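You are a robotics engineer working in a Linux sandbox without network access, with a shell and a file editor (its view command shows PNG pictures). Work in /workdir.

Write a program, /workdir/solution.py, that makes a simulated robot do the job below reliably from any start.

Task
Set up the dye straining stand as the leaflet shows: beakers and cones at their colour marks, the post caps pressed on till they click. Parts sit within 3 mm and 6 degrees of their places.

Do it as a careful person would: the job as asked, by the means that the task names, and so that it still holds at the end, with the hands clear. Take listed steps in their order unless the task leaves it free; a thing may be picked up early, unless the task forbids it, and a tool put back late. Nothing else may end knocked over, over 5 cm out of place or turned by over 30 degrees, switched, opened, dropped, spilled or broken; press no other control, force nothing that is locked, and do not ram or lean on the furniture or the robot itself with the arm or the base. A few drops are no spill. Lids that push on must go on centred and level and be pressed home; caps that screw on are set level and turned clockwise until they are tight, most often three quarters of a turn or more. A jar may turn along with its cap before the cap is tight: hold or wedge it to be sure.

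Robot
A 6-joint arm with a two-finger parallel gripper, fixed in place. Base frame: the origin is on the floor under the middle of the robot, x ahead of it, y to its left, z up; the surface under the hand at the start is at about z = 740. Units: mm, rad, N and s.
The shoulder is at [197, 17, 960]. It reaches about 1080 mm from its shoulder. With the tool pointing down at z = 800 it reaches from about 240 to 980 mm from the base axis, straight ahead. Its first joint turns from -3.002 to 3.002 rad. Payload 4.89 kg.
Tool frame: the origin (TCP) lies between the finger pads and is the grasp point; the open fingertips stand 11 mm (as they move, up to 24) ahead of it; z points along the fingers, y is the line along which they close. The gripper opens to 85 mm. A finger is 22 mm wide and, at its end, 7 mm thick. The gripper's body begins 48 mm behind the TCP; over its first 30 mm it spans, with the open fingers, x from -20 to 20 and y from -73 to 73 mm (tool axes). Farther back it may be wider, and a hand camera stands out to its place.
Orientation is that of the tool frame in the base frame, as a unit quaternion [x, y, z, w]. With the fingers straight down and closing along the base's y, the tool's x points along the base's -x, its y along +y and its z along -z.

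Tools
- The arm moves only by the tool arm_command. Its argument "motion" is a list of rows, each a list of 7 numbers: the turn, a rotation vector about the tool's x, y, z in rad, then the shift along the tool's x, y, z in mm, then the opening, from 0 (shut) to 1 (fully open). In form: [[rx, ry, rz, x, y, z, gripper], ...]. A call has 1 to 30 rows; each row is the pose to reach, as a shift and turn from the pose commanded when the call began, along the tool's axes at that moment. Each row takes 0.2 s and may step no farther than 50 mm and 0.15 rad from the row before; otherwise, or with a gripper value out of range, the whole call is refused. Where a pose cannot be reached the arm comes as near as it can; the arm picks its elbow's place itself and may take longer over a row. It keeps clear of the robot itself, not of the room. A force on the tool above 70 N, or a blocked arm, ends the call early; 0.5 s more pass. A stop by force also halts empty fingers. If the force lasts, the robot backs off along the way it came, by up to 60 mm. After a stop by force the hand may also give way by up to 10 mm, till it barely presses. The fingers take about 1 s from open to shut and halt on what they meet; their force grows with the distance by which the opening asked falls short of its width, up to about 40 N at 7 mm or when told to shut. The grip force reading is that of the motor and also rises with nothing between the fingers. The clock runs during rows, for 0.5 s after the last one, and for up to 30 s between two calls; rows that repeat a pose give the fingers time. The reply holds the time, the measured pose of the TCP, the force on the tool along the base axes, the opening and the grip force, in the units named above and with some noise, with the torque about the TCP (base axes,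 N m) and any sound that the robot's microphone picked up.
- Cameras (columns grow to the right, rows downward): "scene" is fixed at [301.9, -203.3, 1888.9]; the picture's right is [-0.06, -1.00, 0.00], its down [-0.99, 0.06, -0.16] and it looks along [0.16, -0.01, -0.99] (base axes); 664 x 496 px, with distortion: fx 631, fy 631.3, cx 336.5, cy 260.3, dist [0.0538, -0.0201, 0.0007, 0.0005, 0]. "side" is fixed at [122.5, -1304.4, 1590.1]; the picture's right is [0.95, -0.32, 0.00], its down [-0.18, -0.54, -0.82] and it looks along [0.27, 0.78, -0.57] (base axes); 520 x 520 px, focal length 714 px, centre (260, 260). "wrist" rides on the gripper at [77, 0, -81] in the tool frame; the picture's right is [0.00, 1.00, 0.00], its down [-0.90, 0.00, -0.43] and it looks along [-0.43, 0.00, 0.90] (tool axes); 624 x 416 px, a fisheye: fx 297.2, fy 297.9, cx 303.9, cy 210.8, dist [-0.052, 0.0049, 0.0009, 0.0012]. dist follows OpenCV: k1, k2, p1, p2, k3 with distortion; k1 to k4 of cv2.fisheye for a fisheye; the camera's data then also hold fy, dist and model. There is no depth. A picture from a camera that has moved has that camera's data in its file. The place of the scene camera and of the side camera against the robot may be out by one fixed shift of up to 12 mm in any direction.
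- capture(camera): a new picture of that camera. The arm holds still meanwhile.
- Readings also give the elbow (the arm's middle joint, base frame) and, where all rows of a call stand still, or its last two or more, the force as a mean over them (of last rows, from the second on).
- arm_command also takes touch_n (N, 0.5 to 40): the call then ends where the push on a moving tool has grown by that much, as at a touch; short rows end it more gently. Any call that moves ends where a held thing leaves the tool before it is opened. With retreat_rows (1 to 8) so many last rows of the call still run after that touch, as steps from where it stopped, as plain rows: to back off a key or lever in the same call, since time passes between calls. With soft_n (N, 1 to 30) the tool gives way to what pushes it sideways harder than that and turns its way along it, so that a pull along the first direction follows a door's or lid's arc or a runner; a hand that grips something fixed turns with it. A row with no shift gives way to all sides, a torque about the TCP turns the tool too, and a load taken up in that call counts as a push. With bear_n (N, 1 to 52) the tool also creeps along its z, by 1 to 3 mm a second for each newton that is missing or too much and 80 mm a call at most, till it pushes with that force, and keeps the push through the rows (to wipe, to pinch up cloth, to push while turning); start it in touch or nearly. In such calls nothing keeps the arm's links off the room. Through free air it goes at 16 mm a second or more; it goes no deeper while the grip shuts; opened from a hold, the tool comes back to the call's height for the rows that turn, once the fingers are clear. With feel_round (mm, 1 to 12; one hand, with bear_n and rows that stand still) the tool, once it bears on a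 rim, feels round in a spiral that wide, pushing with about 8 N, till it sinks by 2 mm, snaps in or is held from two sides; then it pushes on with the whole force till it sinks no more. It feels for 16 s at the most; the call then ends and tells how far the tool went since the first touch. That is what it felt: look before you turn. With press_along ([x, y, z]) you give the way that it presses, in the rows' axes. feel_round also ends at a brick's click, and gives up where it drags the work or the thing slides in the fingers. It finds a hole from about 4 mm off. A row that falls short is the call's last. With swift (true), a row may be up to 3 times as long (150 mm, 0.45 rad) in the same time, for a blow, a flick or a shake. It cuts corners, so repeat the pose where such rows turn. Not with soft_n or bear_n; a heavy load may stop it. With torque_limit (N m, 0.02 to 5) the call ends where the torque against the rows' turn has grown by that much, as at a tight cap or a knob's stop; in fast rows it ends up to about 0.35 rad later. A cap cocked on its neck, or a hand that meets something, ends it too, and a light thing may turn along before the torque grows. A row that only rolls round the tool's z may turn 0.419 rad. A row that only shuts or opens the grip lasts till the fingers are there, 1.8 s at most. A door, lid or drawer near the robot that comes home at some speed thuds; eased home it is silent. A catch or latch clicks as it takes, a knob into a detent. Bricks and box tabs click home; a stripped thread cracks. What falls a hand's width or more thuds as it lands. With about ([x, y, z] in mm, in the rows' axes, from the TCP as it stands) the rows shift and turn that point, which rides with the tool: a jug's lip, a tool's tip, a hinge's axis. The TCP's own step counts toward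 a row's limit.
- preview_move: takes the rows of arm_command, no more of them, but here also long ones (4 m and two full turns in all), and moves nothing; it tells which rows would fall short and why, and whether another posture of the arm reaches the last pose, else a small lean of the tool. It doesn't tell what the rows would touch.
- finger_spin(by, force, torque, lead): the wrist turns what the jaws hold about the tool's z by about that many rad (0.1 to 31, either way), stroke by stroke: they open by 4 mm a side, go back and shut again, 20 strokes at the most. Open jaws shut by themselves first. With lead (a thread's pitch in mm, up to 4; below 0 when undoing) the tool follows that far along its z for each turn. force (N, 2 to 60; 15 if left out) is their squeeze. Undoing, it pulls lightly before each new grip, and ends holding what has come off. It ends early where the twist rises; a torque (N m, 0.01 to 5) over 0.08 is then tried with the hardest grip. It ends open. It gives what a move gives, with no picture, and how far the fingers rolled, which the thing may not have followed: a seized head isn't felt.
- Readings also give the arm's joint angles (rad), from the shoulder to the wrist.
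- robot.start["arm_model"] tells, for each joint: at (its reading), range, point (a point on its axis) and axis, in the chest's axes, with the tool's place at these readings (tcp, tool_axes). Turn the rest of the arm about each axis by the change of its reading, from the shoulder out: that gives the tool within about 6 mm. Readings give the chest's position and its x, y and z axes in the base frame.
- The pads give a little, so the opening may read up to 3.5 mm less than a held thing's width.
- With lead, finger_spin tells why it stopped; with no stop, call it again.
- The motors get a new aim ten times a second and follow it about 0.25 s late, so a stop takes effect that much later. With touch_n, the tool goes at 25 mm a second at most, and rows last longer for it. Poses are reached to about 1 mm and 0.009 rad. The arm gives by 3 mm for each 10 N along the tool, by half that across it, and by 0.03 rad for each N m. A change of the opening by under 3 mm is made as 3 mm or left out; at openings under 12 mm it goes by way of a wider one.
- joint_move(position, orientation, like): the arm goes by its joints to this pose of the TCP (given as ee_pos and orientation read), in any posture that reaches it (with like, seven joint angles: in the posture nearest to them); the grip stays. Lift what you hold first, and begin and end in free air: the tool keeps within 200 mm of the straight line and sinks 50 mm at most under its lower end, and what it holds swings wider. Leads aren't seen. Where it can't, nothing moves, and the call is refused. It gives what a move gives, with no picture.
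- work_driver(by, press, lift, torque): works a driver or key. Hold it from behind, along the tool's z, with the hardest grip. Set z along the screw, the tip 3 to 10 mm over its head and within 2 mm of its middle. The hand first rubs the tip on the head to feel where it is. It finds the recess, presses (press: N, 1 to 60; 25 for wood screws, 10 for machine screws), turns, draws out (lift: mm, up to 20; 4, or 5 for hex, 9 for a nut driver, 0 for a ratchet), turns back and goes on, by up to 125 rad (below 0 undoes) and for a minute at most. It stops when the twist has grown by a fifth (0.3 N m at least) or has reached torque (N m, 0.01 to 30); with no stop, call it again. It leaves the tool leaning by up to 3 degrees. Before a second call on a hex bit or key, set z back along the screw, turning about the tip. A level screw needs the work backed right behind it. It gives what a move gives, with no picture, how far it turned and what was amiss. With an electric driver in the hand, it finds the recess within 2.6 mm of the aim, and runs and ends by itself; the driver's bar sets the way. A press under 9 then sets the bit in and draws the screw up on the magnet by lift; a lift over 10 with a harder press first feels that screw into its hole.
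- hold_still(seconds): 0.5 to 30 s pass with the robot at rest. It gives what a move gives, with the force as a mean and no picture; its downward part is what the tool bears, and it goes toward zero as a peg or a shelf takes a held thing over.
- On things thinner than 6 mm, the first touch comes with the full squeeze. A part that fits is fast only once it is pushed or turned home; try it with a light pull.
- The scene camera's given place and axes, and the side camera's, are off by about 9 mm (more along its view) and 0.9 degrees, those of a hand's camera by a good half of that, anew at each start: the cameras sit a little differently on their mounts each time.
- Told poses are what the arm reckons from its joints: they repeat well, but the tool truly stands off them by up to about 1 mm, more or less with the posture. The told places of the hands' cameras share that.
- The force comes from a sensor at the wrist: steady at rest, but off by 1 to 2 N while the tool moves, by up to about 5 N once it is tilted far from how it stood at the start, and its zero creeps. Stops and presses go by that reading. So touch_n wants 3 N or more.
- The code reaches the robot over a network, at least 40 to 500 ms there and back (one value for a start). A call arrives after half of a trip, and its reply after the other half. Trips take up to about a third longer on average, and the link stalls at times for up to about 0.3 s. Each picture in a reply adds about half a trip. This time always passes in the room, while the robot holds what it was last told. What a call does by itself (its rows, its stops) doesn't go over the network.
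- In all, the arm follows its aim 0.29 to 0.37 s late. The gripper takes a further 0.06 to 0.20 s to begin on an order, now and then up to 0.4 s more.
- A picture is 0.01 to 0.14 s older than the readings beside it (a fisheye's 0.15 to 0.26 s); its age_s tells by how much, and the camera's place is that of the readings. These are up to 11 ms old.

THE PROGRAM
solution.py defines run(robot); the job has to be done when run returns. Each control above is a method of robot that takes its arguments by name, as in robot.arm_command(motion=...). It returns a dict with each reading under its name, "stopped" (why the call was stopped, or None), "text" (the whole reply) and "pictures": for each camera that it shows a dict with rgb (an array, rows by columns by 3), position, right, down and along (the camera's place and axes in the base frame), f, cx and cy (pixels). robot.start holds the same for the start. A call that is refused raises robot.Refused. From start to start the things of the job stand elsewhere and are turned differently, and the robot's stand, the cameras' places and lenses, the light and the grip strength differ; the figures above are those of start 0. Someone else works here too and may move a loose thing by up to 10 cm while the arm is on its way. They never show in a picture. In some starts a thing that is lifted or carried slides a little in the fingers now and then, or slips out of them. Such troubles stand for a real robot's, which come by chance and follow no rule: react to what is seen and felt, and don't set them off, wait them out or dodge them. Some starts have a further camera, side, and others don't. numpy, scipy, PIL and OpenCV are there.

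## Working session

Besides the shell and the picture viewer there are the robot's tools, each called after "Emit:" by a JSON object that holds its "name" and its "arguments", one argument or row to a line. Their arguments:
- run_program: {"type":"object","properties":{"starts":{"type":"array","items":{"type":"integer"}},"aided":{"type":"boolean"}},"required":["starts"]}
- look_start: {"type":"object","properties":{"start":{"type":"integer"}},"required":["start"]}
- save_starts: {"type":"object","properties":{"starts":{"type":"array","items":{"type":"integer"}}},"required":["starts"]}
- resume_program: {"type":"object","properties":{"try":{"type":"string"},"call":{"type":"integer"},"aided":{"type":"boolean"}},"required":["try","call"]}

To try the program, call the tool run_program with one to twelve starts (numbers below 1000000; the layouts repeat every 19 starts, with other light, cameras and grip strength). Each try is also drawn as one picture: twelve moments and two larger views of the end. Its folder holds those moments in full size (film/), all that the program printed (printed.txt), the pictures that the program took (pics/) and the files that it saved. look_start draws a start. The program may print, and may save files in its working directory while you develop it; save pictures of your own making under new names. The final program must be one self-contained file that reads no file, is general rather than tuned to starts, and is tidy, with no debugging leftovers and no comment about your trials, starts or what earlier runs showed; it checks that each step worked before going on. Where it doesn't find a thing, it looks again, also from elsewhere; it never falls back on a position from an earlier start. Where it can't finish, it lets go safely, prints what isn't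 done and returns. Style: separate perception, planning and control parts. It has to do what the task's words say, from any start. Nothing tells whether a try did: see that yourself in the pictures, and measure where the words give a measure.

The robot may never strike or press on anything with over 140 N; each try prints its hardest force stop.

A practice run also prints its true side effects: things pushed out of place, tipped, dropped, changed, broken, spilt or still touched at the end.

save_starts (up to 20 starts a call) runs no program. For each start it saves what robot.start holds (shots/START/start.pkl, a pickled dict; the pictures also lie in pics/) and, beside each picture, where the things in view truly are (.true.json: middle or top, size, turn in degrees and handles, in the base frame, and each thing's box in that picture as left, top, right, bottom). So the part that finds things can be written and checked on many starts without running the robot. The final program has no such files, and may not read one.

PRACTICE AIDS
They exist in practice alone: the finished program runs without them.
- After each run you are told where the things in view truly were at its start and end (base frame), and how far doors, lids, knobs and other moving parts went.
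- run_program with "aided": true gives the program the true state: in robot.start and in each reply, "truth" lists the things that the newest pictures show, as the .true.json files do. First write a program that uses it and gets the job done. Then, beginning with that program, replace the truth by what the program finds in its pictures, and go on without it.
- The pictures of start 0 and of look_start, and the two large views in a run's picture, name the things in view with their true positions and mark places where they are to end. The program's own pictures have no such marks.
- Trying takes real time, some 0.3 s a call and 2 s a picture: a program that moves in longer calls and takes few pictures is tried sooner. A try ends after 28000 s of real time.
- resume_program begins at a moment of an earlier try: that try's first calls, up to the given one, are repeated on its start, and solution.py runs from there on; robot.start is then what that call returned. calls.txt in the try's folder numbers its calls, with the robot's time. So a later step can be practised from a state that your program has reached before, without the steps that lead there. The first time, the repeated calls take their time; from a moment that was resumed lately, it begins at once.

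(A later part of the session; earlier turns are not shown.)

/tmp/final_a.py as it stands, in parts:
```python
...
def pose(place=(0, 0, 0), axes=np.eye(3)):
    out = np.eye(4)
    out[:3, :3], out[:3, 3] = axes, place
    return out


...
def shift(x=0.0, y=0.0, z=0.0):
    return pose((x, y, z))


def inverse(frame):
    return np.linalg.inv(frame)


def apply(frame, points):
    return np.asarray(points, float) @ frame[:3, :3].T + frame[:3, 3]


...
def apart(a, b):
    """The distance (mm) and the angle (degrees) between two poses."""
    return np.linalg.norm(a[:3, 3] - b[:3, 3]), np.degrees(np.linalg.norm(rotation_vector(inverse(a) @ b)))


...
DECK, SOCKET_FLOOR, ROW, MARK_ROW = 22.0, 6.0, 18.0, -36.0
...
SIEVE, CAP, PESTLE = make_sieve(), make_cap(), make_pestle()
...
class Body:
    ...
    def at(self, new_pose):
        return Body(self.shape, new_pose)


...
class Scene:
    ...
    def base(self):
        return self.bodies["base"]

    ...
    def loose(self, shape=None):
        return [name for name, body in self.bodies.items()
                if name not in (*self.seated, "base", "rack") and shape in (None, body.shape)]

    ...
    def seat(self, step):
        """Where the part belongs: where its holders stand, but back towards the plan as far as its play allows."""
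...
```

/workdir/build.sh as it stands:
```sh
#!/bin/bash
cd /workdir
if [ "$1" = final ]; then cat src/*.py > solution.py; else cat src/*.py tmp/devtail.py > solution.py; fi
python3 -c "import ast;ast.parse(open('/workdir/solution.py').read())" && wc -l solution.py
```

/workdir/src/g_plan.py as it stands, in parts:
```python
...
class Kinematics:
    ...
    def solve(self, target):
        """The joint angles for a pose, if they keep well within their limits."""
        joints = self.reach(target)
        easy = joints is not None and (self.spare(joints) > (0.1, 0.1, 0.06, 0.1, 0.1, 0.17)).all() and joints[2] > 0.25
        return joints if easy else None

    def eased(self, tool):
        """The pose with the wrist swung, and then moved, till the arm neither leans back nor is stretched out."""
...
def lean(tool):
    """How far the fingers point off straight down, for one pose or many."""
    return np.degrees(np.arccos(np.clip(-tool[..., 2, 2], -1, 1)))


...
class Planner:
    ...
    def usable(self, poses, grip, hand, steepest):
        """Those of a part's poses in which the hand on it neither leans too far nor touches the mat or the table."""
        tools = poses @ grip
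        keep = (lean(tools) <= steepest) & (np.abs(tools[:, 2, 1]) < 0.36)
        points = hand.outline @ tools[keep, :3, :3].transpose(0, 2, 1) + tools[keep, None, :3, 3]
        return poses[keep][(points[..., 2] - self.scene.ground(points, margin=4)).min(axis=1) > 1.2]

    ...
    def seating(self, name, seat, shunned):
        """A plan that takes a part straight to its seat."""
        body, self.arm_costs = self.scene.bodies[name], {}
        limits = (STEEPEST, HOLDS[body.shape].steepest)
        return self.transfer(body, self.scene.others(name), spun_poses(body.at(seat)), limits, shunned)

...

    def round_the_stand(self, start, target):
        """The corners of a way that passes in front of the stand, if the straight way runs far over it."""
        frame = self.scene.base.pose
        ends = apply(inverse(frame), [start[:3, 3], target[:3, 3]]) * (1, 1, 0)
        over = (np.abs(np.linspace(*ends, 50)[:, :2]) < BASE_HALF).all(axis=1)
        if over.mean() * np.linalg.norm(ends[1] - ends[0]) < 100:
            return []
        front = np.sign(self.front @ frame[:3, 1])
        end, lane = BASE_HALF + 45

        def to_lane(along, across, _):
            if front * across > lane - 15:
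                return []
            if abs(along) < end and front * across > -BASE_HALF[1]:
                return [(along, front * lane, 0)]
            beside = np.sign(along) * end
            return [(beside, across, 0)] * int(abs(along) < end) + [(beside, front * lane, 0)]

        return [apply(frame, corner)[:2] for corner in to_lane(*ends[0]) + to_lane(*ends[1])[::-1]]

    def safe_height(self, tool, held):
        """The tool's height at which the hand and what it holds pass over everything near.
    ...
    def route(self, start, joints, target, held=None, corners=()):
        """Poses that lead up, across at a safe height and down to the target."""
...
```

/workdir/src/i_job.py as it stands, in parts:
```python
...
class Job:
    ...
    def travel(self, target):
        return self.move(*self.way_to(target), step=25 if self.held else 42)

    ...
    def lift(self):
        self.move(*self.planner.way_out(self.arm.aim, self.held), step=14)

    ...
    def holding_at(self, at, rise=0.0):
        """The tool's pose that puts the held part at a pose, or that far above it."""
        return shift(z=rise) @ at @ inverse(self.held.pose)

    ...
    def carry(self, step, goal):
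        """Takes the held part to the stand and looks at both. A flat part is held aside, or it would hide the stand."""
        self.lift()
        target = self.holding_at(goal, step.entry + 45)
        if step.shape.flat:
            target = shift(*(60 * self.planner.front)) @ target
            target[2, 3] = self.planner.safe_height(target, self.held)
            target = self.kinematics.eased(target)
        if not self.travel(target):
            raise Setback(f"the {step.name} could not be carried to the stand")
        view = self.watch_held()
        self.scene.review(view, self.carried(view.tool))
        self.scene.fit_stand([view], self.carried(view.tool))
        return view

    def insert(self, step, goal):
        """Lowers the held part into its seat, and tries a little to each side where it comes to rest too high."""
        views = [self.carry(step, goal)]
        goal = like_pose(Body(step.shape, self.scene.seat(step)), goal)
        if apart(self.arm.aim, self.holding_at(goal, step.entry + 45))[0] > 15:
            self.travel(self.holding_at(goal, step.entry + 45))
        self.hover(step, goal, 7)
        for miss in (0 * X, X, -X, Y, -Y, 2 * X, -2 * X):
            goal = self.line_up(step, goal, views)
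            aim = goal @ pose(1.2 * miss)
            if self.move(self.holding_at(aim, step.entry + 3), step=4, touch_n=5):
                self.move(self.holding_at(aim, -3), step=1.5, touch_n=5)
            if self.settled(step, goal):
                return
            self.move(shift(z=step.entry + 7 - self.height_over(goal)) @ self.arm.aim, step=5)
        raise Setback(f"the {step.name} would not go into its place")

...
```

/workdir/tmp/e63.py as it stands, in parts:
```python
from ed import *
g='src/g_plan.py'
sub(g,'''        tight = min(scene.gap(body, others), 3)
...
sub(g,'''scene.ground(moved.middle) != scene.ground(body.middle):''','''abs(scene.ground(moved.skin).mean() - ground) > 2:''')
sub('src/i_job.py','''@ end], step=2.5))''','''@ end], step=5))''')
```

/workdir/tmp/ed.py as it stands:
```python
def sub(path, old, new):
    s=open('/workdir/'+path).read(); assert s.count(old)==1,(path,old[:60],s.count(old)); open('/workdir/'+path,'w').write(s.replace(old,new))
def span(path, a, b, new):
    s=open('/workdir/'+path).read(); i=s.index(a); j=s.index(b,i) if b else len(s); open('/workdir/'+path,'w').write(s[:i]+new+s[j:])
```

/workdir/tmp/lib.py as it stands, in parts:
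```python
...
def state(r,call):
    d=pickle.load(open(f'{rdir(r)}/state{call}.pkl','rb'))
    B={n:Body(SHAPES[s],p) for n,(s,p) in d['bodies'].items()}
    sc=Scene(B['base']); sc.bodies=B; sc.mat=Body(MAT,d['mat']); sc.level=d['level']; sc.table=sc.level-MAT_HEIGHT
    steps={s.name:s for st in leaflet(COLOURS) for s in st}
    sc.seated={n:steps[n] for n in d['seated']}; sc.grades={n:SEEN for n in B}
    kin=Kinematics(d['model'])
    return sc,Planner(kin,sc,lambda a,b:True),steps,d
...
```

```bash
cd /workdir; grep -n "SETBACK\|force on\|above" runs/026_start104/dev.txt | head; sed -n 12,30p runs/026_start104/dev.txt | cut -c1-200; cat > solution.py <<'E'
def run(robot):
    print(robot.start.get("stopped"), robot.start["text"][:900])
E
```

```text
STEP well plate t=44 real=75 call=26
    misfit [315.23 -22.57   2.82]
  plan loose well plate 0 final (335.8 80.1 747.4 | yaw -87.2 tilt 0.0) lean 6/6 yaw -87/-90 open 72
   look 11 t=76 aim-view [-0.29 -0.24  0.42] 0.25
  locate loose well plate 0 True (335.0 80.2 747.5 | yaw 92.8 tilt 0.0) moved [-0.75  0.04  0.15] sup 0.94
   send 12 {'touch_n': 4} ok short [-0.23 -0.35  0.44] F [0.5 0.1 0.8] op 72.5 
   look 12 t=84 aim-view [ 0.12 -0.39 -0.14] 0.37
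    held sup 0.86 n 308 d [-0.01 -0.24  0.  ] rot [-0.22 -0.02 -0.1 ] FRESH
    TRUE well plate in tool [-37.59   0.24  18.28] err [ 0.78 -0.49  1.05] tilt 0 est 0.3
  grasped op 58.1 of 58 gf 43.2
   look 13 t=93 aim-view [-0.95  0.35  0.15] 0.23
    held sup 0.78 n 308 d [-0.06 -0.02  0.  ] rot [-0.07 -0.02 -0.06] 
    TRUE well plate in tool [-37.69   0.16  17.91] err [ 0.83 -0.43  1.41] tilt 0 est 0.2
    stand True [-0.37 -0.02  0.26] 0.02
   send 9 {'touch_n': 6} ok short [-0.14 -0.22 -0.04] F [ 0.6  0.  -0.5] op 58.1 
   look 14 t=99 aim-view [-0.44 -0.33  0.17] 0.27
    held sup 0.79 n 307 d [-0.04 -0.02  0.  ] rot [ 0.03 -0.01 -0.07] 
    TRUE well plate in tool [-37.41  -0.03  17.87] err [ 0.5  -0.26  1.46] tilt 0 est 0.2
    stand True [-0.07  0.03 -0.36] 0.05
```

Emit:
{"name": "resume_program", "arguments": {
  "try": "025_start99",
  "call": 447
}}

```text
start 99: the program ran to its end; ended at 764 s after 0 calls; force stops 1, the hardest at 70 N; side effects: ds pestle is still touched; picture: runs/027_start99/film.png
truly, at the start (base frame, mm): stand base middle [480.0, -290.0, 765.0], turned -90.0 degrees; well plate middle [334.0, -23.0, 755.0], turned -97.0 degrees; bridge middle [345.0, -290.0, 755.0], turned -90.0 degrees; square post middle [550.0, 90.0, 816.0], turned -90.0 degrees; square post middle [550.0, 10.0, 816.0], turned -90.0 degrees; yellow beaker middle [420.0, 1.0, 778.0], turned -160.0 degrees; yellow filter cone middle [545.0, -669.0, 789.0], turned -90.0 degrees; mesh sieve middle [415.0, -514.0, 759.0], turned -96.0 degrees; pink beaker middle [504.0, -54.0, 778.0], turned -176.0 degrees; pink filter cone middle [545.0, -521.0, 789.0], turned -90.0 degrees; mesh sieve middle [435.0, -588.0, 759.0], turned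 -90.0 degrees; teal beaker middle [492.0, 89.0, 778.0], turned -62.0 degrees; teal filter cone middle [545.0, -595.0, 789.0], turned -90.0 degrees; mesh sieve middle [372.0, -685.0, 759.0], turned -25.0 degrees; pestle middle [571.0, -116.0, 795.0], turned 18.0 degrees; post cap middle [332.0, -511.0, 758.0], turned 127.0 degrees
truly, at the end (base frame, mm): stand base middle [480.0, -290.0, 765.0], turned -90.0 degrees; well plate middle [498.0, -290.0, 777.0], turned 90.0 degrees; bridge middle [498.0, -291.0, 872.0], turned -90.0 degrees; square post middle [498.0, -418.0, 822.0], turned 180.0 degrees; square post middle [499.0, -162.0, 822.0], turned -90.0 degrees; yellow beaker middle [499.0, -217.0, 800.0], turned 154.0 degrees; yellow filter cone middle [499.0, -217.0, 860.0], turned -75.0 degrees; mesh sieve middle [499.0, -217.0, 895.0], turned -66.0 degrees; pink beaker middle [499.0, -290.0, 800.0], turned 169.0 degrees; pink filter cone middle [499.0, -291.0, 860.0], turned -78.0 degrees; mesh sieve middle [499.0, -291.0, 895.0], turned -75.0 degrees; teal beaker middle [499.0, -364.0, 800.0], turned -121.0 degrees; teal filter cone middle [499.0, -365.0, 860.0], turned -91.0 degrees; mesh sieve middle [499.0, -365.0, 895.0], turned -10.0 degrees; pestle middle [446.0, -408.0, 814.0], turned 13.0 degrees; post cap middle [498.0, -162.0, 888.0], turned -158.0 degrees
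stopped in row 6: the force on the tool changed by as much as was asked; the commanded pose now lies on the row's line, as far along as the tool got time: 764.4
ee_pos: [444.1, -407.3, 858.6]
orientation: [0.0, 0.999, -0.002, 0.046]
force: [-0.7, 0.9, -0.4]
moment: [-0.14, -0.1, 0.0]
opening: 17.3
grasp_force: 25.1
joint angles: [-1.093, 0.335, 0.0, 1.983, 2.363, 1.491, -1.091]
elbow: [131.0, -121.0, 1361.0]
joints allow a turn about the tool's z of: [4.014, -1.92]
chest position: [-0.1, -0.1, 959.9]
chest axes: [[1.0, 0.0, 0.0], [0.0, 1.0, 0.0], [0.0, 0.0, 1.0]]
stops so far: 1, the hardest at 70 N
stopped in row 6: the force on the tool changed by as much as was asked; the commanded pose now lies on the row's line, as far along as the tool got
```

```bash
cd /workdir; ./build.sh final; grep -m1 "stops so far" runs/*/dev.txt | cut -c1-260; grep -h "STEP pestle" -A40 runs/02[1-6]*/dev.txt | grep "touch_n': 5} NOT\|bear" | cut -c1-130 | head -50
```

```text
2267 solution.py
runs/013_start3/dev.txt:   send 30 {} NOT short [  69.8  -170.29   86.89] F [ 0.3  0.3 -1.3] op 58.0 the upper arm leant on something, up to 24 N stops so far: 1 stopped in row 3: the arm was blocked; the commanded pose is now the measured one
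runs/015_start3/dev.txt:   send 15 {} NOT short [-24.02  -0.24   1.99] F [-1.3  1.4 -2.8] op 85.3 the upper arm leant on something, up to 19 N stops so far: 1 stopped in row 12: the arm was blocked; the commanded pose is now the measured one SHOULDER -0.83
   send 15 {'touch_n': 5} NOT short [ -0.33   0.12 -16.99] F [ 0.4  1.3 -0.3] op 17.2 stopped in row 7: TOUCH
   send 6 {'bear_n': 9, 'soft_n': 2} NOT short [ 0.1  0.5 13.1] F [-1.   2.7 13.8] op 17.2 
   send 15 {'touch_n': 5} NOT short [ 0.58 -0.44 -3.05] F [-1.4  0.1  0.2] op 17.1 stopped in row 15: TOUCH
   send 15 {'touch_n': 5} NOT short [ 0.03  0.15 -2.61] F [-0.8  0.3  1.2] op 17.6 stopped in row 15: TOUCH
   send 15 {'touch_n': 5} NOT short [-0.21  0.25 -2.2 ] F [-0.1 -0.2  0.7] op 17.7 stopped in row 15: TOUCH
   send 15 {'touch_n': 5} NOT short [-0.54  0.01 -2.33] F [ 0.1 -0.3  0.1] op 17.5 stopped in row 15: TOUCH
   send 15 {'touch_n': 5} NOT short [-0.25  0.08 -1.97] F [-0.2 -0.9  2.6] op 17.7 stopped in row 15: TOUCH
   send 15 {'touch_n': 5} NOT short [  0.2    0.22 -15.88] F [0.2 0.1 0.2] op 17.6 stopped in row 7: TOUCH
   send 6 {'bear_n': 9, 'soft_n': 2} NOT short [-0.2 -0.1 13. ] F [ 0.4 -0.1 -0.2] op 17.6 
   send 15 {'touch_n': 5} NOT short [-0.12 -0.44 -2.39] F [ 0.3 -0.3 -0.7] op 17.7 stopped in row 15: TOUCH
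   send 15 {'touch_n': 5} NOT short [ 0.16 -0.05 -2.5 ] F [-0.5 -0.8  0.7] op 17.5 stopped in row 15: TOUCH
   send 15 {'touch_n': 5} NOT short [ 0.49 -0.13 -2.9 ] F [ 0.2 -0.6  1.1] op 17.7 stopped in row 15: TOUCH
   send 15 {'touch_n': 5} NOT short [-0.41  0.4  -2.83] F [0.2 0.6 0.9] op 17.2 stopped in row 15: TOUCH
   send 15 {'touch_n': 5} NOT short [-0.26 -0.09 -2.76] F [ 0.7 -0.5  0.3] op 17.2 stopped in row 15: TOUCH
   send 15 {'touch_n': 5} NOT short [  0.41  -0.49 -17.48] F [-0.3 -0.1  1. ] op 17.2 stopped in row 6: TOUCH
   send 6 {'bear_n': 9, 'soft_n': 2} NOT short [-0.5  0.1 11.1] F [-0.1 -0.1  0.5] op 17.2 
   send 6 {'bear_n': 9, 'soft_n': 2} ok short [0.2 0.2 2.4] F [-0.3  0.3  8.5] op 17.2 
   send 15 {'touch_n': 5} NOT short [ 0.05 -0.3  -2.45] F [ 0.3 -1.   0.5] op 17.6 stopped in row 15: TOUCH
   send 15 {'touch_n': 5} NOT short [ 0.72  0.43 -2.29] F [0.4 0.2 1.1] op 17.2 stopped in row 15: TOUCH
   send 15 {'touch_n': 5} NOT short [-0.34 -0.05 -2.83] F [-0.3  0.   1.1] op 17.6 stopped in row 15: TOUCH
   send 15 {'touch_n': 5} NOT short [-0.36 -0.09 -2.41] F [-0.6 -0.2  1.1] op 17.6 stopped in row 15: TOUCH
   send 15 {'touch_n': 5} NOT short [-0.2   0.34 -2.32] F [-0.4  0.4  0.2] op 17.5 stopped in row 15: TOUCH
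   send 15 {'touch_n': 5} NOT short [ 0.45  0.53 -2.55] F [-0.5  1.5  0.2] op 17.2 stopped in row 15: TOUCH
   send 15 {'touch_n': 5} NOT short [ 0.4  -0.13 -2.07] F [-0.2  0.6  1.6] op 17.6 stopped in row 15: TOUCH
   send 15 {'touch_n': 5} NOT short [ 0.67 -0.15 -2.45] F [0.9 0.  1.5] op 17.6 stopped in row 15: TOUCH
```

```bash
cd /workdir; grep -c "stops so far" runs/013_start3/dev.txt runs/015_start3/dev.txt; grep -n "stops so far" runs/013_start3/dev.txt | head -3 | cut -c1-200; for f in runs/02[1-6]*/dev.txt; do awk '/STEP pestle/{p=1} p' $f | grep -B7 -A7 -m1 "touch_n': 5} NOT.*-1[567]\." | sed "s#^#$(basename $(dirname $f)) #" | cut -c1-170; done
```

```text
runs/013_start3/dev.txt:121
runs/015_start3/dev.txt:384
23:   send 30 {} NOT short [  69.8  -170.29   86.89] F [ 0.3  0.3 -1.3] op 58.0 the upper arm leant on something, up to 24 N stops so far: 1 stopped in row 3: the arm was blocked; the commanded pose i
25:   send 3 {} ok short [0.1 0.1 1.2] F [ 0.5 -0.4 -1.6] op 58.0 the upper arm leant on something, up to 11 N stops so far: 1
26:   send 7 {} ok short [-0.4   0.23  0.76] F [ 0.6 -0.1 -0.5] op 58.0 the upper arm leant on something, up to 6 N stops so far: 1
021_start56    send 10 {'touch_n': 6} ok short [-0.28  0.03  0.45] F [0.  1.2 0.2] op 17.2 
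021_start56    look 119 t=906 aim-view [-0.05  0.14  0.59] 0.20
021_start56     held sup 0.78 n 121 d [0.18 0.02 0.  ] rot [ 0.04 -0.   -0.  ] 
021_start56     TRUE pestle in tool [ 3.58 -0.08 42.59] err [ 0.72  0.3  -1.49] tilt 1 est 0.4
021_start56     stand True [-0.09 -0.05  0.11] 0.02
021_start56    send 2 {'touch_n': 6} ok short [-0.03  0.22 -0.19] F [-0.1  1.3  0.2] op 17.2 
021_start56    send 2 {'touch_n': 5} ok short [ 0.07  0.12 -0.49] F [0.1 1.2 0.3] op 17.2 
021_start56    send 15 {'touch_n': 5} NOT short [ -0.33   0.12 -16.99] F [ 0.4  1.3 -0.3] op 17.2 stopped in row 7: TOUCH
021_start56    look 120 t=912 aim-view [ 0.2  -0.04 -0.12] 0.11
021_start56     held sup 0.75 n 121 d [-0.02 -0.06  0.  ] rot [ 0.07 -0.   -0.01] 
021_start56     TRUE pestle in tool [ 3.82 -0.39 42.38] err [ 0.46  0.54 -1.28] tilt 1 est 0.4
021_start56     misfit [ 0.17 14.11  0.35]
021_start56     misfit [ 0.17 14.11  0.35]
021_start56    send 6 {'bear_n': 9, 'soft_n': 2} NOT short [ 0.1  0.5 13.1] F [-1.   2.7 13.8] op 17.2 
021_start56    look 121 t=917 aim-view [-0.11 -0.28  0.09] 0.25
021_start66    send 9 {'touch_n': 6} ok short [-0.28 -0.3  -0.37] F [ 1.   0.1 -0.2] op 17.6 
021_start66    look 124 t=906 aim-view [-0.28  0.11  0.18] 0.34
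021_start66     held sup 0.71 n 127 d [ 0.11 -0.01 -0.  ] rot [ 0.04 -0.   -0.  ] 
021_start66     TRUE pestle in tool [ 5.61 -0.23 46.43] err [-1.73  0.4  -0.6 ] tilt 1 est 0.4
021_start66     stand True [0.03 0.01 0.12] 0.03
021_start66    send 2 {'touch_n': 6} ok short [-0.3   0.32  0.02] F [ 0.8 -0.3  0.1] op 17.6 
021_start66    send 2 {'touch_n': 5} ok short [-0.2   0.52 -0.08] F [ 0.4 -0.3 -0.5] op 17.6 
021_start66    send 15 {'touch_n': 5} NOT short [  0.2    0.22 -15.88] F [0.2 0.1 0.2] op 17.6 stopped in row 7: TOUCH
021_start66    look 125 t=912 aim-view [-0.16 -0.1  -0.7 ] 0.13
021_start66     held sup 0.63 n 111 d [ 0.01 -0.05 -0.  ] rot [-0.08  0.    0.01] 
021_start66     TRUE pestle in tool [ 5.53  0.13 46.34] err [-1.64 -0.01 -0.51] tilt 0 est 0.1
021_start66     misfit [ 0.32 13.58  0.15]
021_start66     misfit [ 0.32 13.58  0.15]
021_start66    send 6 {'bear_n': 9, 'soft_n': 2} NOT short [-0.2 -0.1 13. ] F [ 0.4 -0.1 -0.2] op 17.6 
021_start66    look 126 t=916 aim-view [ 0.24 -0.11 -0.16] 0.16
022_start77    send 10 {'touch_n': 6} ok short [ 0.3   0.49 -0.84] F [-0.2  0.5  0. ] op 17.2 
022_start77    look 141 t=862 aim-view [ 0.53  0.4  -0.57] 0.28
022_start77     held sup 0.80 n 116 d [ 0.18 -0.04 -0.  ] rot [ 0.  0. -0.] 
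022_start77     TRUE pestle in tool [ 3.03  0.83 44.27] err [ 0.63 -1.02 -1.34] tilt 1 est 0.3
022_start77     stand True [-0.31 -0.11  0.29] 0.01
022_start77    send 2 {'touch_n': 6} ok short [-0.09 -0.39  0.72] F [0.3 0.1 0.8] op 17.2 
022_start77    send 2 {'touch_n': 5} ok short [-0.09 -0.19 -0.08] F [-0.2 -0.1  0.7] op 17.2 
022_start77    send 15 {'touch_n': 5} NOT short [  0.41  -0.49 -17.48] F [-0.3 -0.1  1. ] op 17.2 stopped in row 6: TOUCH
022_start77    look 142 t=867 aim-view [-0.21  0.37 -0.24] 0.14
022_start77     held sup 0.76 n 116 d [ 0.09 -0.01 -0.  ] rot [0. 0. 0.] 
022_start77     TRUE pestle in tool [ 2.68  0.57 43.76] err [ 1.08 -0.77 -0.83] tilt 0 est 0.4
022_start77     misfit [ 0.1  14.72  0.42]
022_start77     misfit [ 0.1  14.72  0.42]
022_start77    send 6 {'bear_n': 9, 'soft_n': 2} NOT short [-0.5  0.1 11.1] F [-0.1 -0.1  0.5] op 17.2 
022_start77    look 143 t=870 aim-view [ 0.39 -0.09  0.09] 0.13
```

```bash
cd /workdir; cat > tmp/dur.py <<'E'
import sys
for r in sys.argv[1:]:
    rows=[l.split() for l in open(f'/workdir/runs/{r}/calls.txt') if l[0].isdigit()]
    print(r); last=0; line=''; caps=0
    for w in rows:
        t=float(w[1])
        if w[3]=='arm_command': line+='%.1f '%(t-last)
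        elif w[3]=='capture': line+='|%s| '%w[0]
        last=t
        if t>520: break
    print(line)
E
python3 tmp/dur.py 025_start99 026_start99; grep "STEP" runs/026_start99/dev.txt | head -14
```

```text
025_start99
1.0 1.9 |3| 3.5 |5| 2.6 |7| 4.2 |9| 6.2 |11| 5.2 |14| 2.2 |17| 2.3 |20| 2.3 |23| 2.3 |26| 4.7 |76| 1.8 3.5 2.5 |80| 2.0 6.9 1.5 |84| 2.4 2.6 |87| 1.4 1.2 3.3 |91| 1.6 1.9 1.4 |95| 5.0 |97| 1.9 4.4 2.2 |101| 2.0 4.5 |104| 2.8 |106| 1.4 1.3 3.7 |110| 1.5 2.3 1.8 |114| 3.0 |116| 1.8 4.4 2.1 |120| 2.0 6.9 2.8 |125| 2.9 |127| 1.4 1.3 3.9 |131| 1.8 2.2 1.9 |135| 4.0 |159| 1.8 3.3 2.4 |163| 2.0 4.9 |166| 2.9 |168| 1.5 1.2 3.4 |172| 1.4 1.6 1.5 |176| 3.2 |178| 1.8 3.3 2.2 |182| 2.0 6.9 1.0 |187| 2.9 |189| 1.4 1.3 3.3 |193| 1.5 1.7 1.4 |197| 4.2 |199| 1.8 3.3 2.2 |203| 2.0 6.8 2.7 |208| 2.8 |210| 1.5 1.3 3.5 |214| 1.6 1.6 1.5 |218| 2.9 |222| 1.6 3.2 2.1 |227| 2.2 2.7 |230| 2.6 2.6 |233| 1.5 1.2 5.0 |237| 1.5 1.8 1.4 |241| 2.7 |244| 4.0 |247| 4.1 |250| 6.9 3.0 |254| 4.1 |257| 4.1 |260| 7.7 |262| 1.8 3.3 2.2 |266| 2.0 6.7 |270| 2.8 |272| 1.4 1.3 3.2 |276| 1.6 1.6 1.8 1.4 2.8 2.5 1.8 1.7 2.2 |286| 4.5 |288| 1.8 3.2 2.1 |292| 2.0 3.9 |295| 2.8 |297| 1.4 1.2 3.3 |301| 1.4 1.6 1.7 1.4 2.8 2.5 1.8 1.6 2.3 |311| 4.8 |313| 1.9 3.3 2.0 |317| 2.0 6.9 
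026_start99
1.0 1.9 |3| 3.6 |5| 2.6 |7| 4.2 |9| 6.2 |11| 5.3 |14| 2.3 |17| 2.2 |20| 2.2 |23| 2.2 |26| 4.7 |74| 1.9 3.4 2.0 |78| 1.9 7.1 1.5 |82| 2.5 2.6 |85| 1.4 1.3 3.3 |89| 1.6 1.9 1.4 |93| 5.0 |95| 1.9 4.4 2.1 |99| 2.0 4.5 |102| 2.9 |104| 1.4 1.2 4.0 |108| 1.6 2.3 1.9 |112| 3.0 |114| 1.9 4.4 2.1 |118| 2.0 6.9 2.8 |123| 2.8 |125| 1.4 1.3 3.8 |129| 1.8 2.3 1.9 |133| 4.0 |157| 1.9 3.2 2.5 |161| 2.0 4.9 |164| 2.8 |166| 1.4 1.3 3.3 |170| 1.6 1.7 1.5 |174| 3.2 |176| 1.8 3.3 2.2 |180| 2.0 6.8 1.0 |185| 2.9 |187| 1.5 1.2 3.3 |191| 1.5 1.7 1.4 |195| 4.1 |197| 1.8 3.3 2.2 |201| 2.0 2.4 2.9 |207| 2.2 |210| 3.3 |213| 4.1 |216| 4.0 |219| 4.0 |222| 5.0 |246| 1.8 3.2 2.3 |250| 2.0 6.8 2.0 |255| 2.8 |257| 1.5 1.3 3.2 |261| 1.6 1.7 1.5 |265| 2.9 |269| 2.0 3.2 2.1 |273| 2.0 2.8 |276| 2.3 2.7 |279| 1.5 1.2 5.2 |283| 1.6 1.7 1.4 |287| 3.1 |290| 4.1 |293| 4.2 |296| 7.0 3.0 |300| 4.1 |303| 4.1 |306| 8.2 2.3 |309| 1.8 3.3 2.2 |313| 2.1 6.4 |317| 2.8 |319| 1.5 1.2 3.6 |323| 1.5 1.7 1.6 1.5 2.8 2.5 1.8 1.6 2.3 |333| 4.6 |335| 1.8 3.3 2.2 |339| 2.0 
STEP well plate t=42 real=74 call=26
STEP first post t=119 real=199 call=93
STEP second post t=158 real=289 call=112
STEP yellow beaker t=201 real=369 call=133
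STEP pink beaker t=243 real=451 call=174
STEP teal beaker t=281 real=515 call=195
STEP teal beaker t=305 real=553 call=210
STEP bridge t=374 real=656 call=265
STEP first cap t=411 real=714 call=287
STEP second cap t=505 real=887 call=333
STEP yellow cone t=553 real=977 call=358
STEP pink cone t=594 real=1045 call=379
STEP pink cone t=621 real=1081 call=394
STEP teal cone t=681 real=1181 call=426
```

```bash
cd /workdir; sed -n 10,24p runs/026_start99/dev.txt | cut -c1-200; sed -n 72,82p runs/026_start99/calls.txt; cat > solution.py <<'E'
def run(robot):
    print(robot.start.get("stopped"), robot.start["text"][:900])
E
```

```text
   look 10 t=42 aim-view [-0.41 -0.07 -0.44] 0.25
  parts missing [] mat True []
STEP well plate t=42 real=74 call=26
    misfit [312.75 -22.78   7.22]
  plan loose well plate 0 final (333.6 -23.2 747.6 | yaw 83.0 tilt 0.0) lean 24/24 yaw 83/-90 open 72
   look 11 t=82 aim-view [ 0.63 -0.49 -0.15] 0.22
  locate loose well plate 0 True (333.4 -23.0 747.6 | yaw 83.0 tilt 0.0) moved [-0.18  0.22  0.02] sup 0.95
   send 13 {'touch_n': 4} ok short [ 0.28  0.12 -0.13] F [ 0.2 -0.2 -0.7] op 72.4 
   look 12 t=90 aim-view [-0.12  0.2  -0.45] 0.40
    held sup 0.93 n 183 d [-0.32  0.46 -0.01] rot [-0.01  0.01 -0.09] FRESH
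    TRUE well plate in tool [-37.63  -0.18   1.33] err [-0.49  0.64  1.03] tilt 0 est 0.1
  grasped op 58.1 of 58 gf 33.2
   look 13 t=101 aim-view [-1.09  0.27  1.4 ] 0.38
    held sup 0.80 n 184 d [-0.13  0.06 -0.  ] rot [ 0.09  0.   -0.09] 
    TRUE well plate in tool [-38.56  -0.04   0.2 ] err [0.31 0.56 2.16] tilt 0 est 0.6
72 77.4 s preview_move
73 82.1 s arm_command
74 82.7 s capture
75 84.6 s arm_command
76 88.0 s arm_command
77 90.0 s arm_command
78 90.7 s capture
79 92.6 s arm_command
80 99.7 s arm_command
81 101.2 s arm_command
82 101.9 s capture
```

Emit:
{"name": "resume_program", "arguments": {
  "try": "025_start99",
  "call": 79
}}

```text
start 99: the program ran to its end; ended at 94 s after 0 calls; force stops 1, the hardest at 70 N; side effects: ds holder is still touched; picture: runs/028_start99/film.png
truly, at the start (base frame, mm): stand base middle [480.0, -290.0, 765.0], turned -90.0 degrees; well plate middle [334.0, -23.0, 755.0], turned -97.0 degrees; bridge middle [345.0, -290.0, 755.0], turned -90.0 degrees; square post middle [550.0, 90.0, 816.0], turned -90.0 degrees; square post middle [550.0, 10.0, 816.0], turned -90.0 degrees; yellow beaker middle [420.0, 1.0, 778.0], turned -160.0 degrees; yellow filter cone middle [545.0, -669.0, 789.0], turned -90.0 degrees; mesh sieve middle [415.0, -514.0, 759.0], turned -96.0 degrees; pink beaker middle [504.0, -54.0, 778.0], turned -176.0 degrees; pink filter cone middle [545.0, -521.0, 789.0], turned -90.0 degrees; mesh sieve middle [435.0, -588.0, 759.0], turned -90.0 degrees; teal beaker middle [492.0, 89.0, 778.0], turned -62.0 degrees; teal filter cone middle [545.0, -595.0, 789.0], turned -90.0 degrees; mesh sieve middle [372.0, -685.0, 759.0], turned -25.0 degrees; pestle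 middle [571.0, -116.0, 795.0], turned 18.0 degrees; post cap middle [332.0, -511.0, 758.0], turned 127.0 degrees
truly, at the end (base frame, mm): stand base middle [480.0, -290.0, 765.0], turned -90.0 degrees; well plate middle [334.0, -23.0, 755.0], turned -97.0 degrees; bridge middle [345.0, -290.0, 755.0], turned -90.0 degrees; square post middle [550.0, 90.0, 816.0], turned -90.0 degrees; square post middle [550.0, 10.0, 816.0], turned -90.0 degrees; yellow beaker middle [420.0, 1.0, 778.0], turned -160.0 degrees; yellow filter cone middle [545.0, -669.0, 789.0], turned -90.0 degrees; mesh sieve middle [415.0, -514.0, 759.0], turned -96.0 degrees; pink beaker middle [504.0, -54.0, 778.0], turned -176.0 degrees; pink filter cone middle [545.0, -521.0, 789.0], turned -90.0 degrees; mesh sieve middle [435.0, -588.0, 759.0], turned -90.0 degrees; teal beaker middle [492.0, 89.0, 778.0], turned -62.0 degrees; teal filter cone middle [545.0, -595.0, 789.0], turned -90.0 degrees; mesh sieve middle [372.0, -685.0, 759.0], turned -25.0 degrees; pestle middle [571.0, -116.0, 795.0], turned 18.0 degrees; post cap middle [332.0, -511.0, 758.0], turned 127.0 degrees
stopped in row 1: the force on the tool passed its limit at 70 N (the readings are from after the stop); the commanded pose is now the measured one time: 94.2
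ee_pos: [329.4, -55.9, 774.6]
orientation: [-0.649, 0.732, -0.14, -0.154]
force: [-0.6, -0.7, 0.0]
mean force: [-0.02, 0.67, 2.86]
moment: [0.07, -0.09, 0.02]
opening: 58.1
grasp_force: 33.7
joint angles: [-0.344, 0.234, 0.0, 2.772, 3.108, 1.977, -1.815]
elbow: [155.0, -27.2, 1372.9]
joints allow a turn about the tool's z of: [4.887, -1.222]
chest position: [-1.9, 0.6, 960.0]
chest axes: [[1.0, 0.0, 0.002], [0.0, 1.0, -0.0007], [-0.002, 0.0007, 1.0]]
stops so far: 1, the hardest at 70 N
stopped in row 1: the force on the tool passed its limit at 70 N (the readings are from after the stop); the commanded pose is now the measured one
```

```bash
cd /workdir/tmp; cat > e64.py <<'E'
from ed import *
g='src/g_plan.py'; j='src/i_job.py'
sub(g,'''.min(axis=1) > 1.2]''','''.min(axis=1) > 2.1]''')
sub(g,'''    def round_the_stand(self, start, target):''','''    def before_row(self, seat):
        """Whether a seat lies on the robot's side of the row, where a part can come in low."""
        return (seat[:3, 3] - apply(self.scene.base.pose, ROW * Y)) @ self.front > 30

    def waiting_pose(self, tool, held):
        """The pose drawn back to the front of the stand, as low as is safe there."""
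        tool = pose(60 * self.front) @ tool
        tool[2, 3] = self.safe_height(tool, held)
        return self.kinematics.eased(tool)

    def round_the_stand(self, start, target):''')
sub(j,'''        """Takes the held part to the stand and looks at both. A flat part is held aside, or it would hide the stand."""
        self.lift()
        target = self.holding_at(goal, step.entry + 45)
        if step.shape.flat:
            target = shift(*(60 * self.planner.front)) @ target
            target[2, 3] = self.planner.safe_height(target, self.held)
            target = self.kinematics.eased(target)
''','''        """Takes the held part to the stand and looks at both.

        It stops short with a flat part, which would hide the stand, and with one that need not pass over the stand.
        """
        self.lift()
        target = self.holding_at(goal, step.entry + 45)
        if step.shape.flat or self.planner.before_row(goal):
            target = self.planner.waiting_pose(target, self.held)
''')
sub(j,'''        if apart(self.arm.aim, self.holding_at(goal, step.entry + 45))[0] > 15:
            self.travel(self.holding_at(goal, step.entry + 45))
''','''        above = self.holding_at(goal, step.entry + 45)
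        if apart(self.arm.aim, above)[0] > (90 if self.planner.before_row(goal) else 15):
            self.travel(above)
''')
E
python3 e64.py; cat > t42.py <<'E'
from lib import *
import re,os
for r in sorted(glob.glob('/workdir/runs/02[126]_*')):
    m=re.findall(r'STEP pestle .*call=(\d+)',open(r+'/dev.txt').read())
    if not m: continue
    sc,pl,steps,d=state(os.path.basename(r),int(m[0])); st=steps['pestle']; n=sc.loose(PESTLE)[0]
    p=pl.seating(n,sc.seat(st),[])
    if not p: print(r,'no plan'); continue
    body=sc.bodies.pop(n); held=body.at(inverse(p.grip))
    start=shift(z=60)@p.start@p.grip; target=shift(z=61)@p.goal@p.grip
    if pl.before_row(p.goal): target=pl.waiting_pose(target,held)
    c=pl.round_the_stand(start,target)
    way=pl.route(start,pl.kinematics.solve(start),target,held,c)
    print(os.path.basename(r),len(c),'lean %.0f'%lean(target),'d %.0f'%apart(target,shift(z=61)@p.goal@p.grip)[0],[int(held.at(w@held.pose).bottom-sc.level) for w in way])
E
python3 t42.py
```

```text
021_start56 1 lean 6 d 60 [77, 90, 96, 83, 66, 64, 64, 64, 64, 64, 64, 64, 64, 64, 64]
021_start60 2 lean 6 d 60 [158, 148, 161, 157, 145, 96, 60, 59, 64, 64, 64, 64, 64, 64, 64, 64]
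021_start61 2 lean 6 d 60 [159, 149, 161, 161, 149, 100, 61, 59, 59, 64, 64, 64, 64, 64, 64, 64]
021_start62 1 lean 6 d 60 [96, 91, 78, 59, 59, 61, 64, 64, 64, 64, 65, 65, 65]
021_start63 1 lean 6 d 60 [88, 88, 78, 65, 59, 64, 64, 64, 64, 64, 64, 64, 64, 64]
021_start64 1 lean 6 d 60 [96, 96, 91, 78, 59, 64, 64, 64, 64, 64, 64, 64, 64, 64]
021_start65 0 lean 12 d 0 [60, 59, 66, 79, 78, 98, 148, 161, 177, 189, 67]
021_start66 0 lean 6 d 60 [65, 80, 92, 94, 94, 103, 90, 69, 65, 65, 65, 65]
021_start67 0 lean 6 d 60 [80, 93, 91, 80, 80, 67, 64, 64, 64, 64]
021_start68 1 lean 6 d 60 [154, 161, 148, 135, 86, 59, 59, 64, 64, 64, 64, 64, 64, 64]
021_start69 1 lean 6 d 60 [161, 165, 152, 134, 84, 64, 64, 64, 64, 64, 65, 65, 65, 65]
021_start70 1 lean 6 d 60 [97, 90, 78, 64, 59, 59, 64, 64, 64, 64, 64, 64, 64, 64]
022_start76 1 lean 6 d 60 [149, 161, 161, 150, 100, 61, 61, 59, 59, 65, 65, 65, 65, 65, 65]
022_start77 1 lean 6 d 60 [173, 173, 162, 115, 67, 74, 83, 81, 73, 60, 64, 64, 64, 64]
022_start80 2 lean 6 d 60 [159, 158, 161, 161, 149, 100, 61, 59, 59, 64, 64, 64, 64, 64, 64, 64]
022_start82 1 lean 6 d 60 [88, 88, 78, 65, 59, 64, 64, 64, 64, 64, 64, 64, 64, 64]
022_start83 1 lean 6 d 60 [97, 97, 84, 70, 59, 64, 64, 64, 64, 64, 64, 64, 64, 64]
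022_start89 1 lean 6 d 60 [97, 91, 78, 64, 59, 59, 64, 64, 64, 64, 64, 64, 64, 64]
022_start91 2 lean 6 d 60 [182, 189, 176, 158, 151, 164, 158, 149, 178, 190, 189, 189, 176, 123, 88, 74, 64, 64, 64]
022_start92 1 lean 6 d 60 [60, 83, 96, 83, 66, 59, 64, 64, 64, 64, 64, 64, 64, 64, 64]
022_start93 1 lean 6 d 60 [90, 97, 88, 76, 59, 64, 64, 64, 64, 64, 64, 64, 65, 65]
026_start104 0 lean 6 d 60 [64, 79, 92, 94, 94, 87, 80, 68, 64, 64, 64, 64]
026_start99 2 lean 6 d 60 [159, 159, 168, 161, 149, 100, 61, 59, 59, 64, 64, 64, 64, 64, 64, 64]
```

```bash
cd /workdir; python3 tmp/lint.py; wc -l src/*.py; awk 'length>120{print FILENAME": "FNR}' src/*.py; cat build.sh; ls runs | tail -5
```

```text
    98 src/a_geometry.py
   141 src/b_shapes.py
   177 src/c_kit.py
   323 src/d_measure.py
   145 src/e_search.py
   389 src/f_scene.py
   469 src/g_plan.py
    89 src/h_arm.py
   448 src/i_job.py
  2279 total
#!/bin/bash
cd /workdir
if [ "$1" = final ]; then cat src/*.py > solution.py; else cat src/*.py tmp/devtail.py > solution.py; fi
python3 -c "import ast;ast.parse(open('/workdir/solution.py').read())" && wc -l solution.py
025_start99
026_start104
026_start99
027_start99
028_start99
```

```bash
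cd /workdir; ./build.sh final; diff /tmp/final_a.py solution.py; python3 -c "import solution"
```

```text
2279 solution.py
1452c1452
<         return poses[keep][(points[..., 2] - self.scene.ground(points, margin=4)).min(axis=1) > 1.2]
---
>         return poses[keep][(points[..., 2] - self.scene.ground(points, margin=4)).min(axis=1) > 2.1]
1676a1677,1686
>     def before_row(self, seat):
>         """Whether a seat lies on the robot's side of the row, where a part can come in low."""
>         return (seat[:3, 3] - apply(self.scene.base.pose, ROW * Y)) @ self.front > 30
> 
>     def waiting_pose(self, tool, held):
>         """The pose drawn back to the front of the stand, as low as is safe there."""
>         tool = pose(60 * self.front) @ tool
>         tool[2, 3] = self.safe_height(tool, held)
>         return self.kinematics.eased(tool)
> 
2108c2118,2121
<         """Takes the held part to the stand and looks at both. A flat part is held aside, or it would hide the stand."""
---
>         """Takes the held part to the stand and looks at both.
> 
>         It stops short with a flat part, which would hide the stand, and with one that need not pass over the stand.
>         """
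2111,2114c2124,2125
<         if step.shape.flat:
<             target = shift(*(60 * self.planner.front)) @ target
<             target[2, 3] = self.planner.safe_height(target, self.held)
<             target = self.kinematics.eased(target)
---
>         if step.shape.flat or self.planner.before_row(goal):
>             target = self.planner.waiting_pose(target, self.held)
2126,2127c2137,2139
<         if apart(self.arm.aim, self.holding_at(goal, step.entry + 45))[0] > 15:
<             self.travel(self.holding_at(goal, step.entry + 45))
---
>         above = self.holding_at(goal, step.entry + 45)
>         if apart(self.arm.aim, above)[0] > (90 if self.planner.before_row(goal) else 15):
>             self.travel(above)
```

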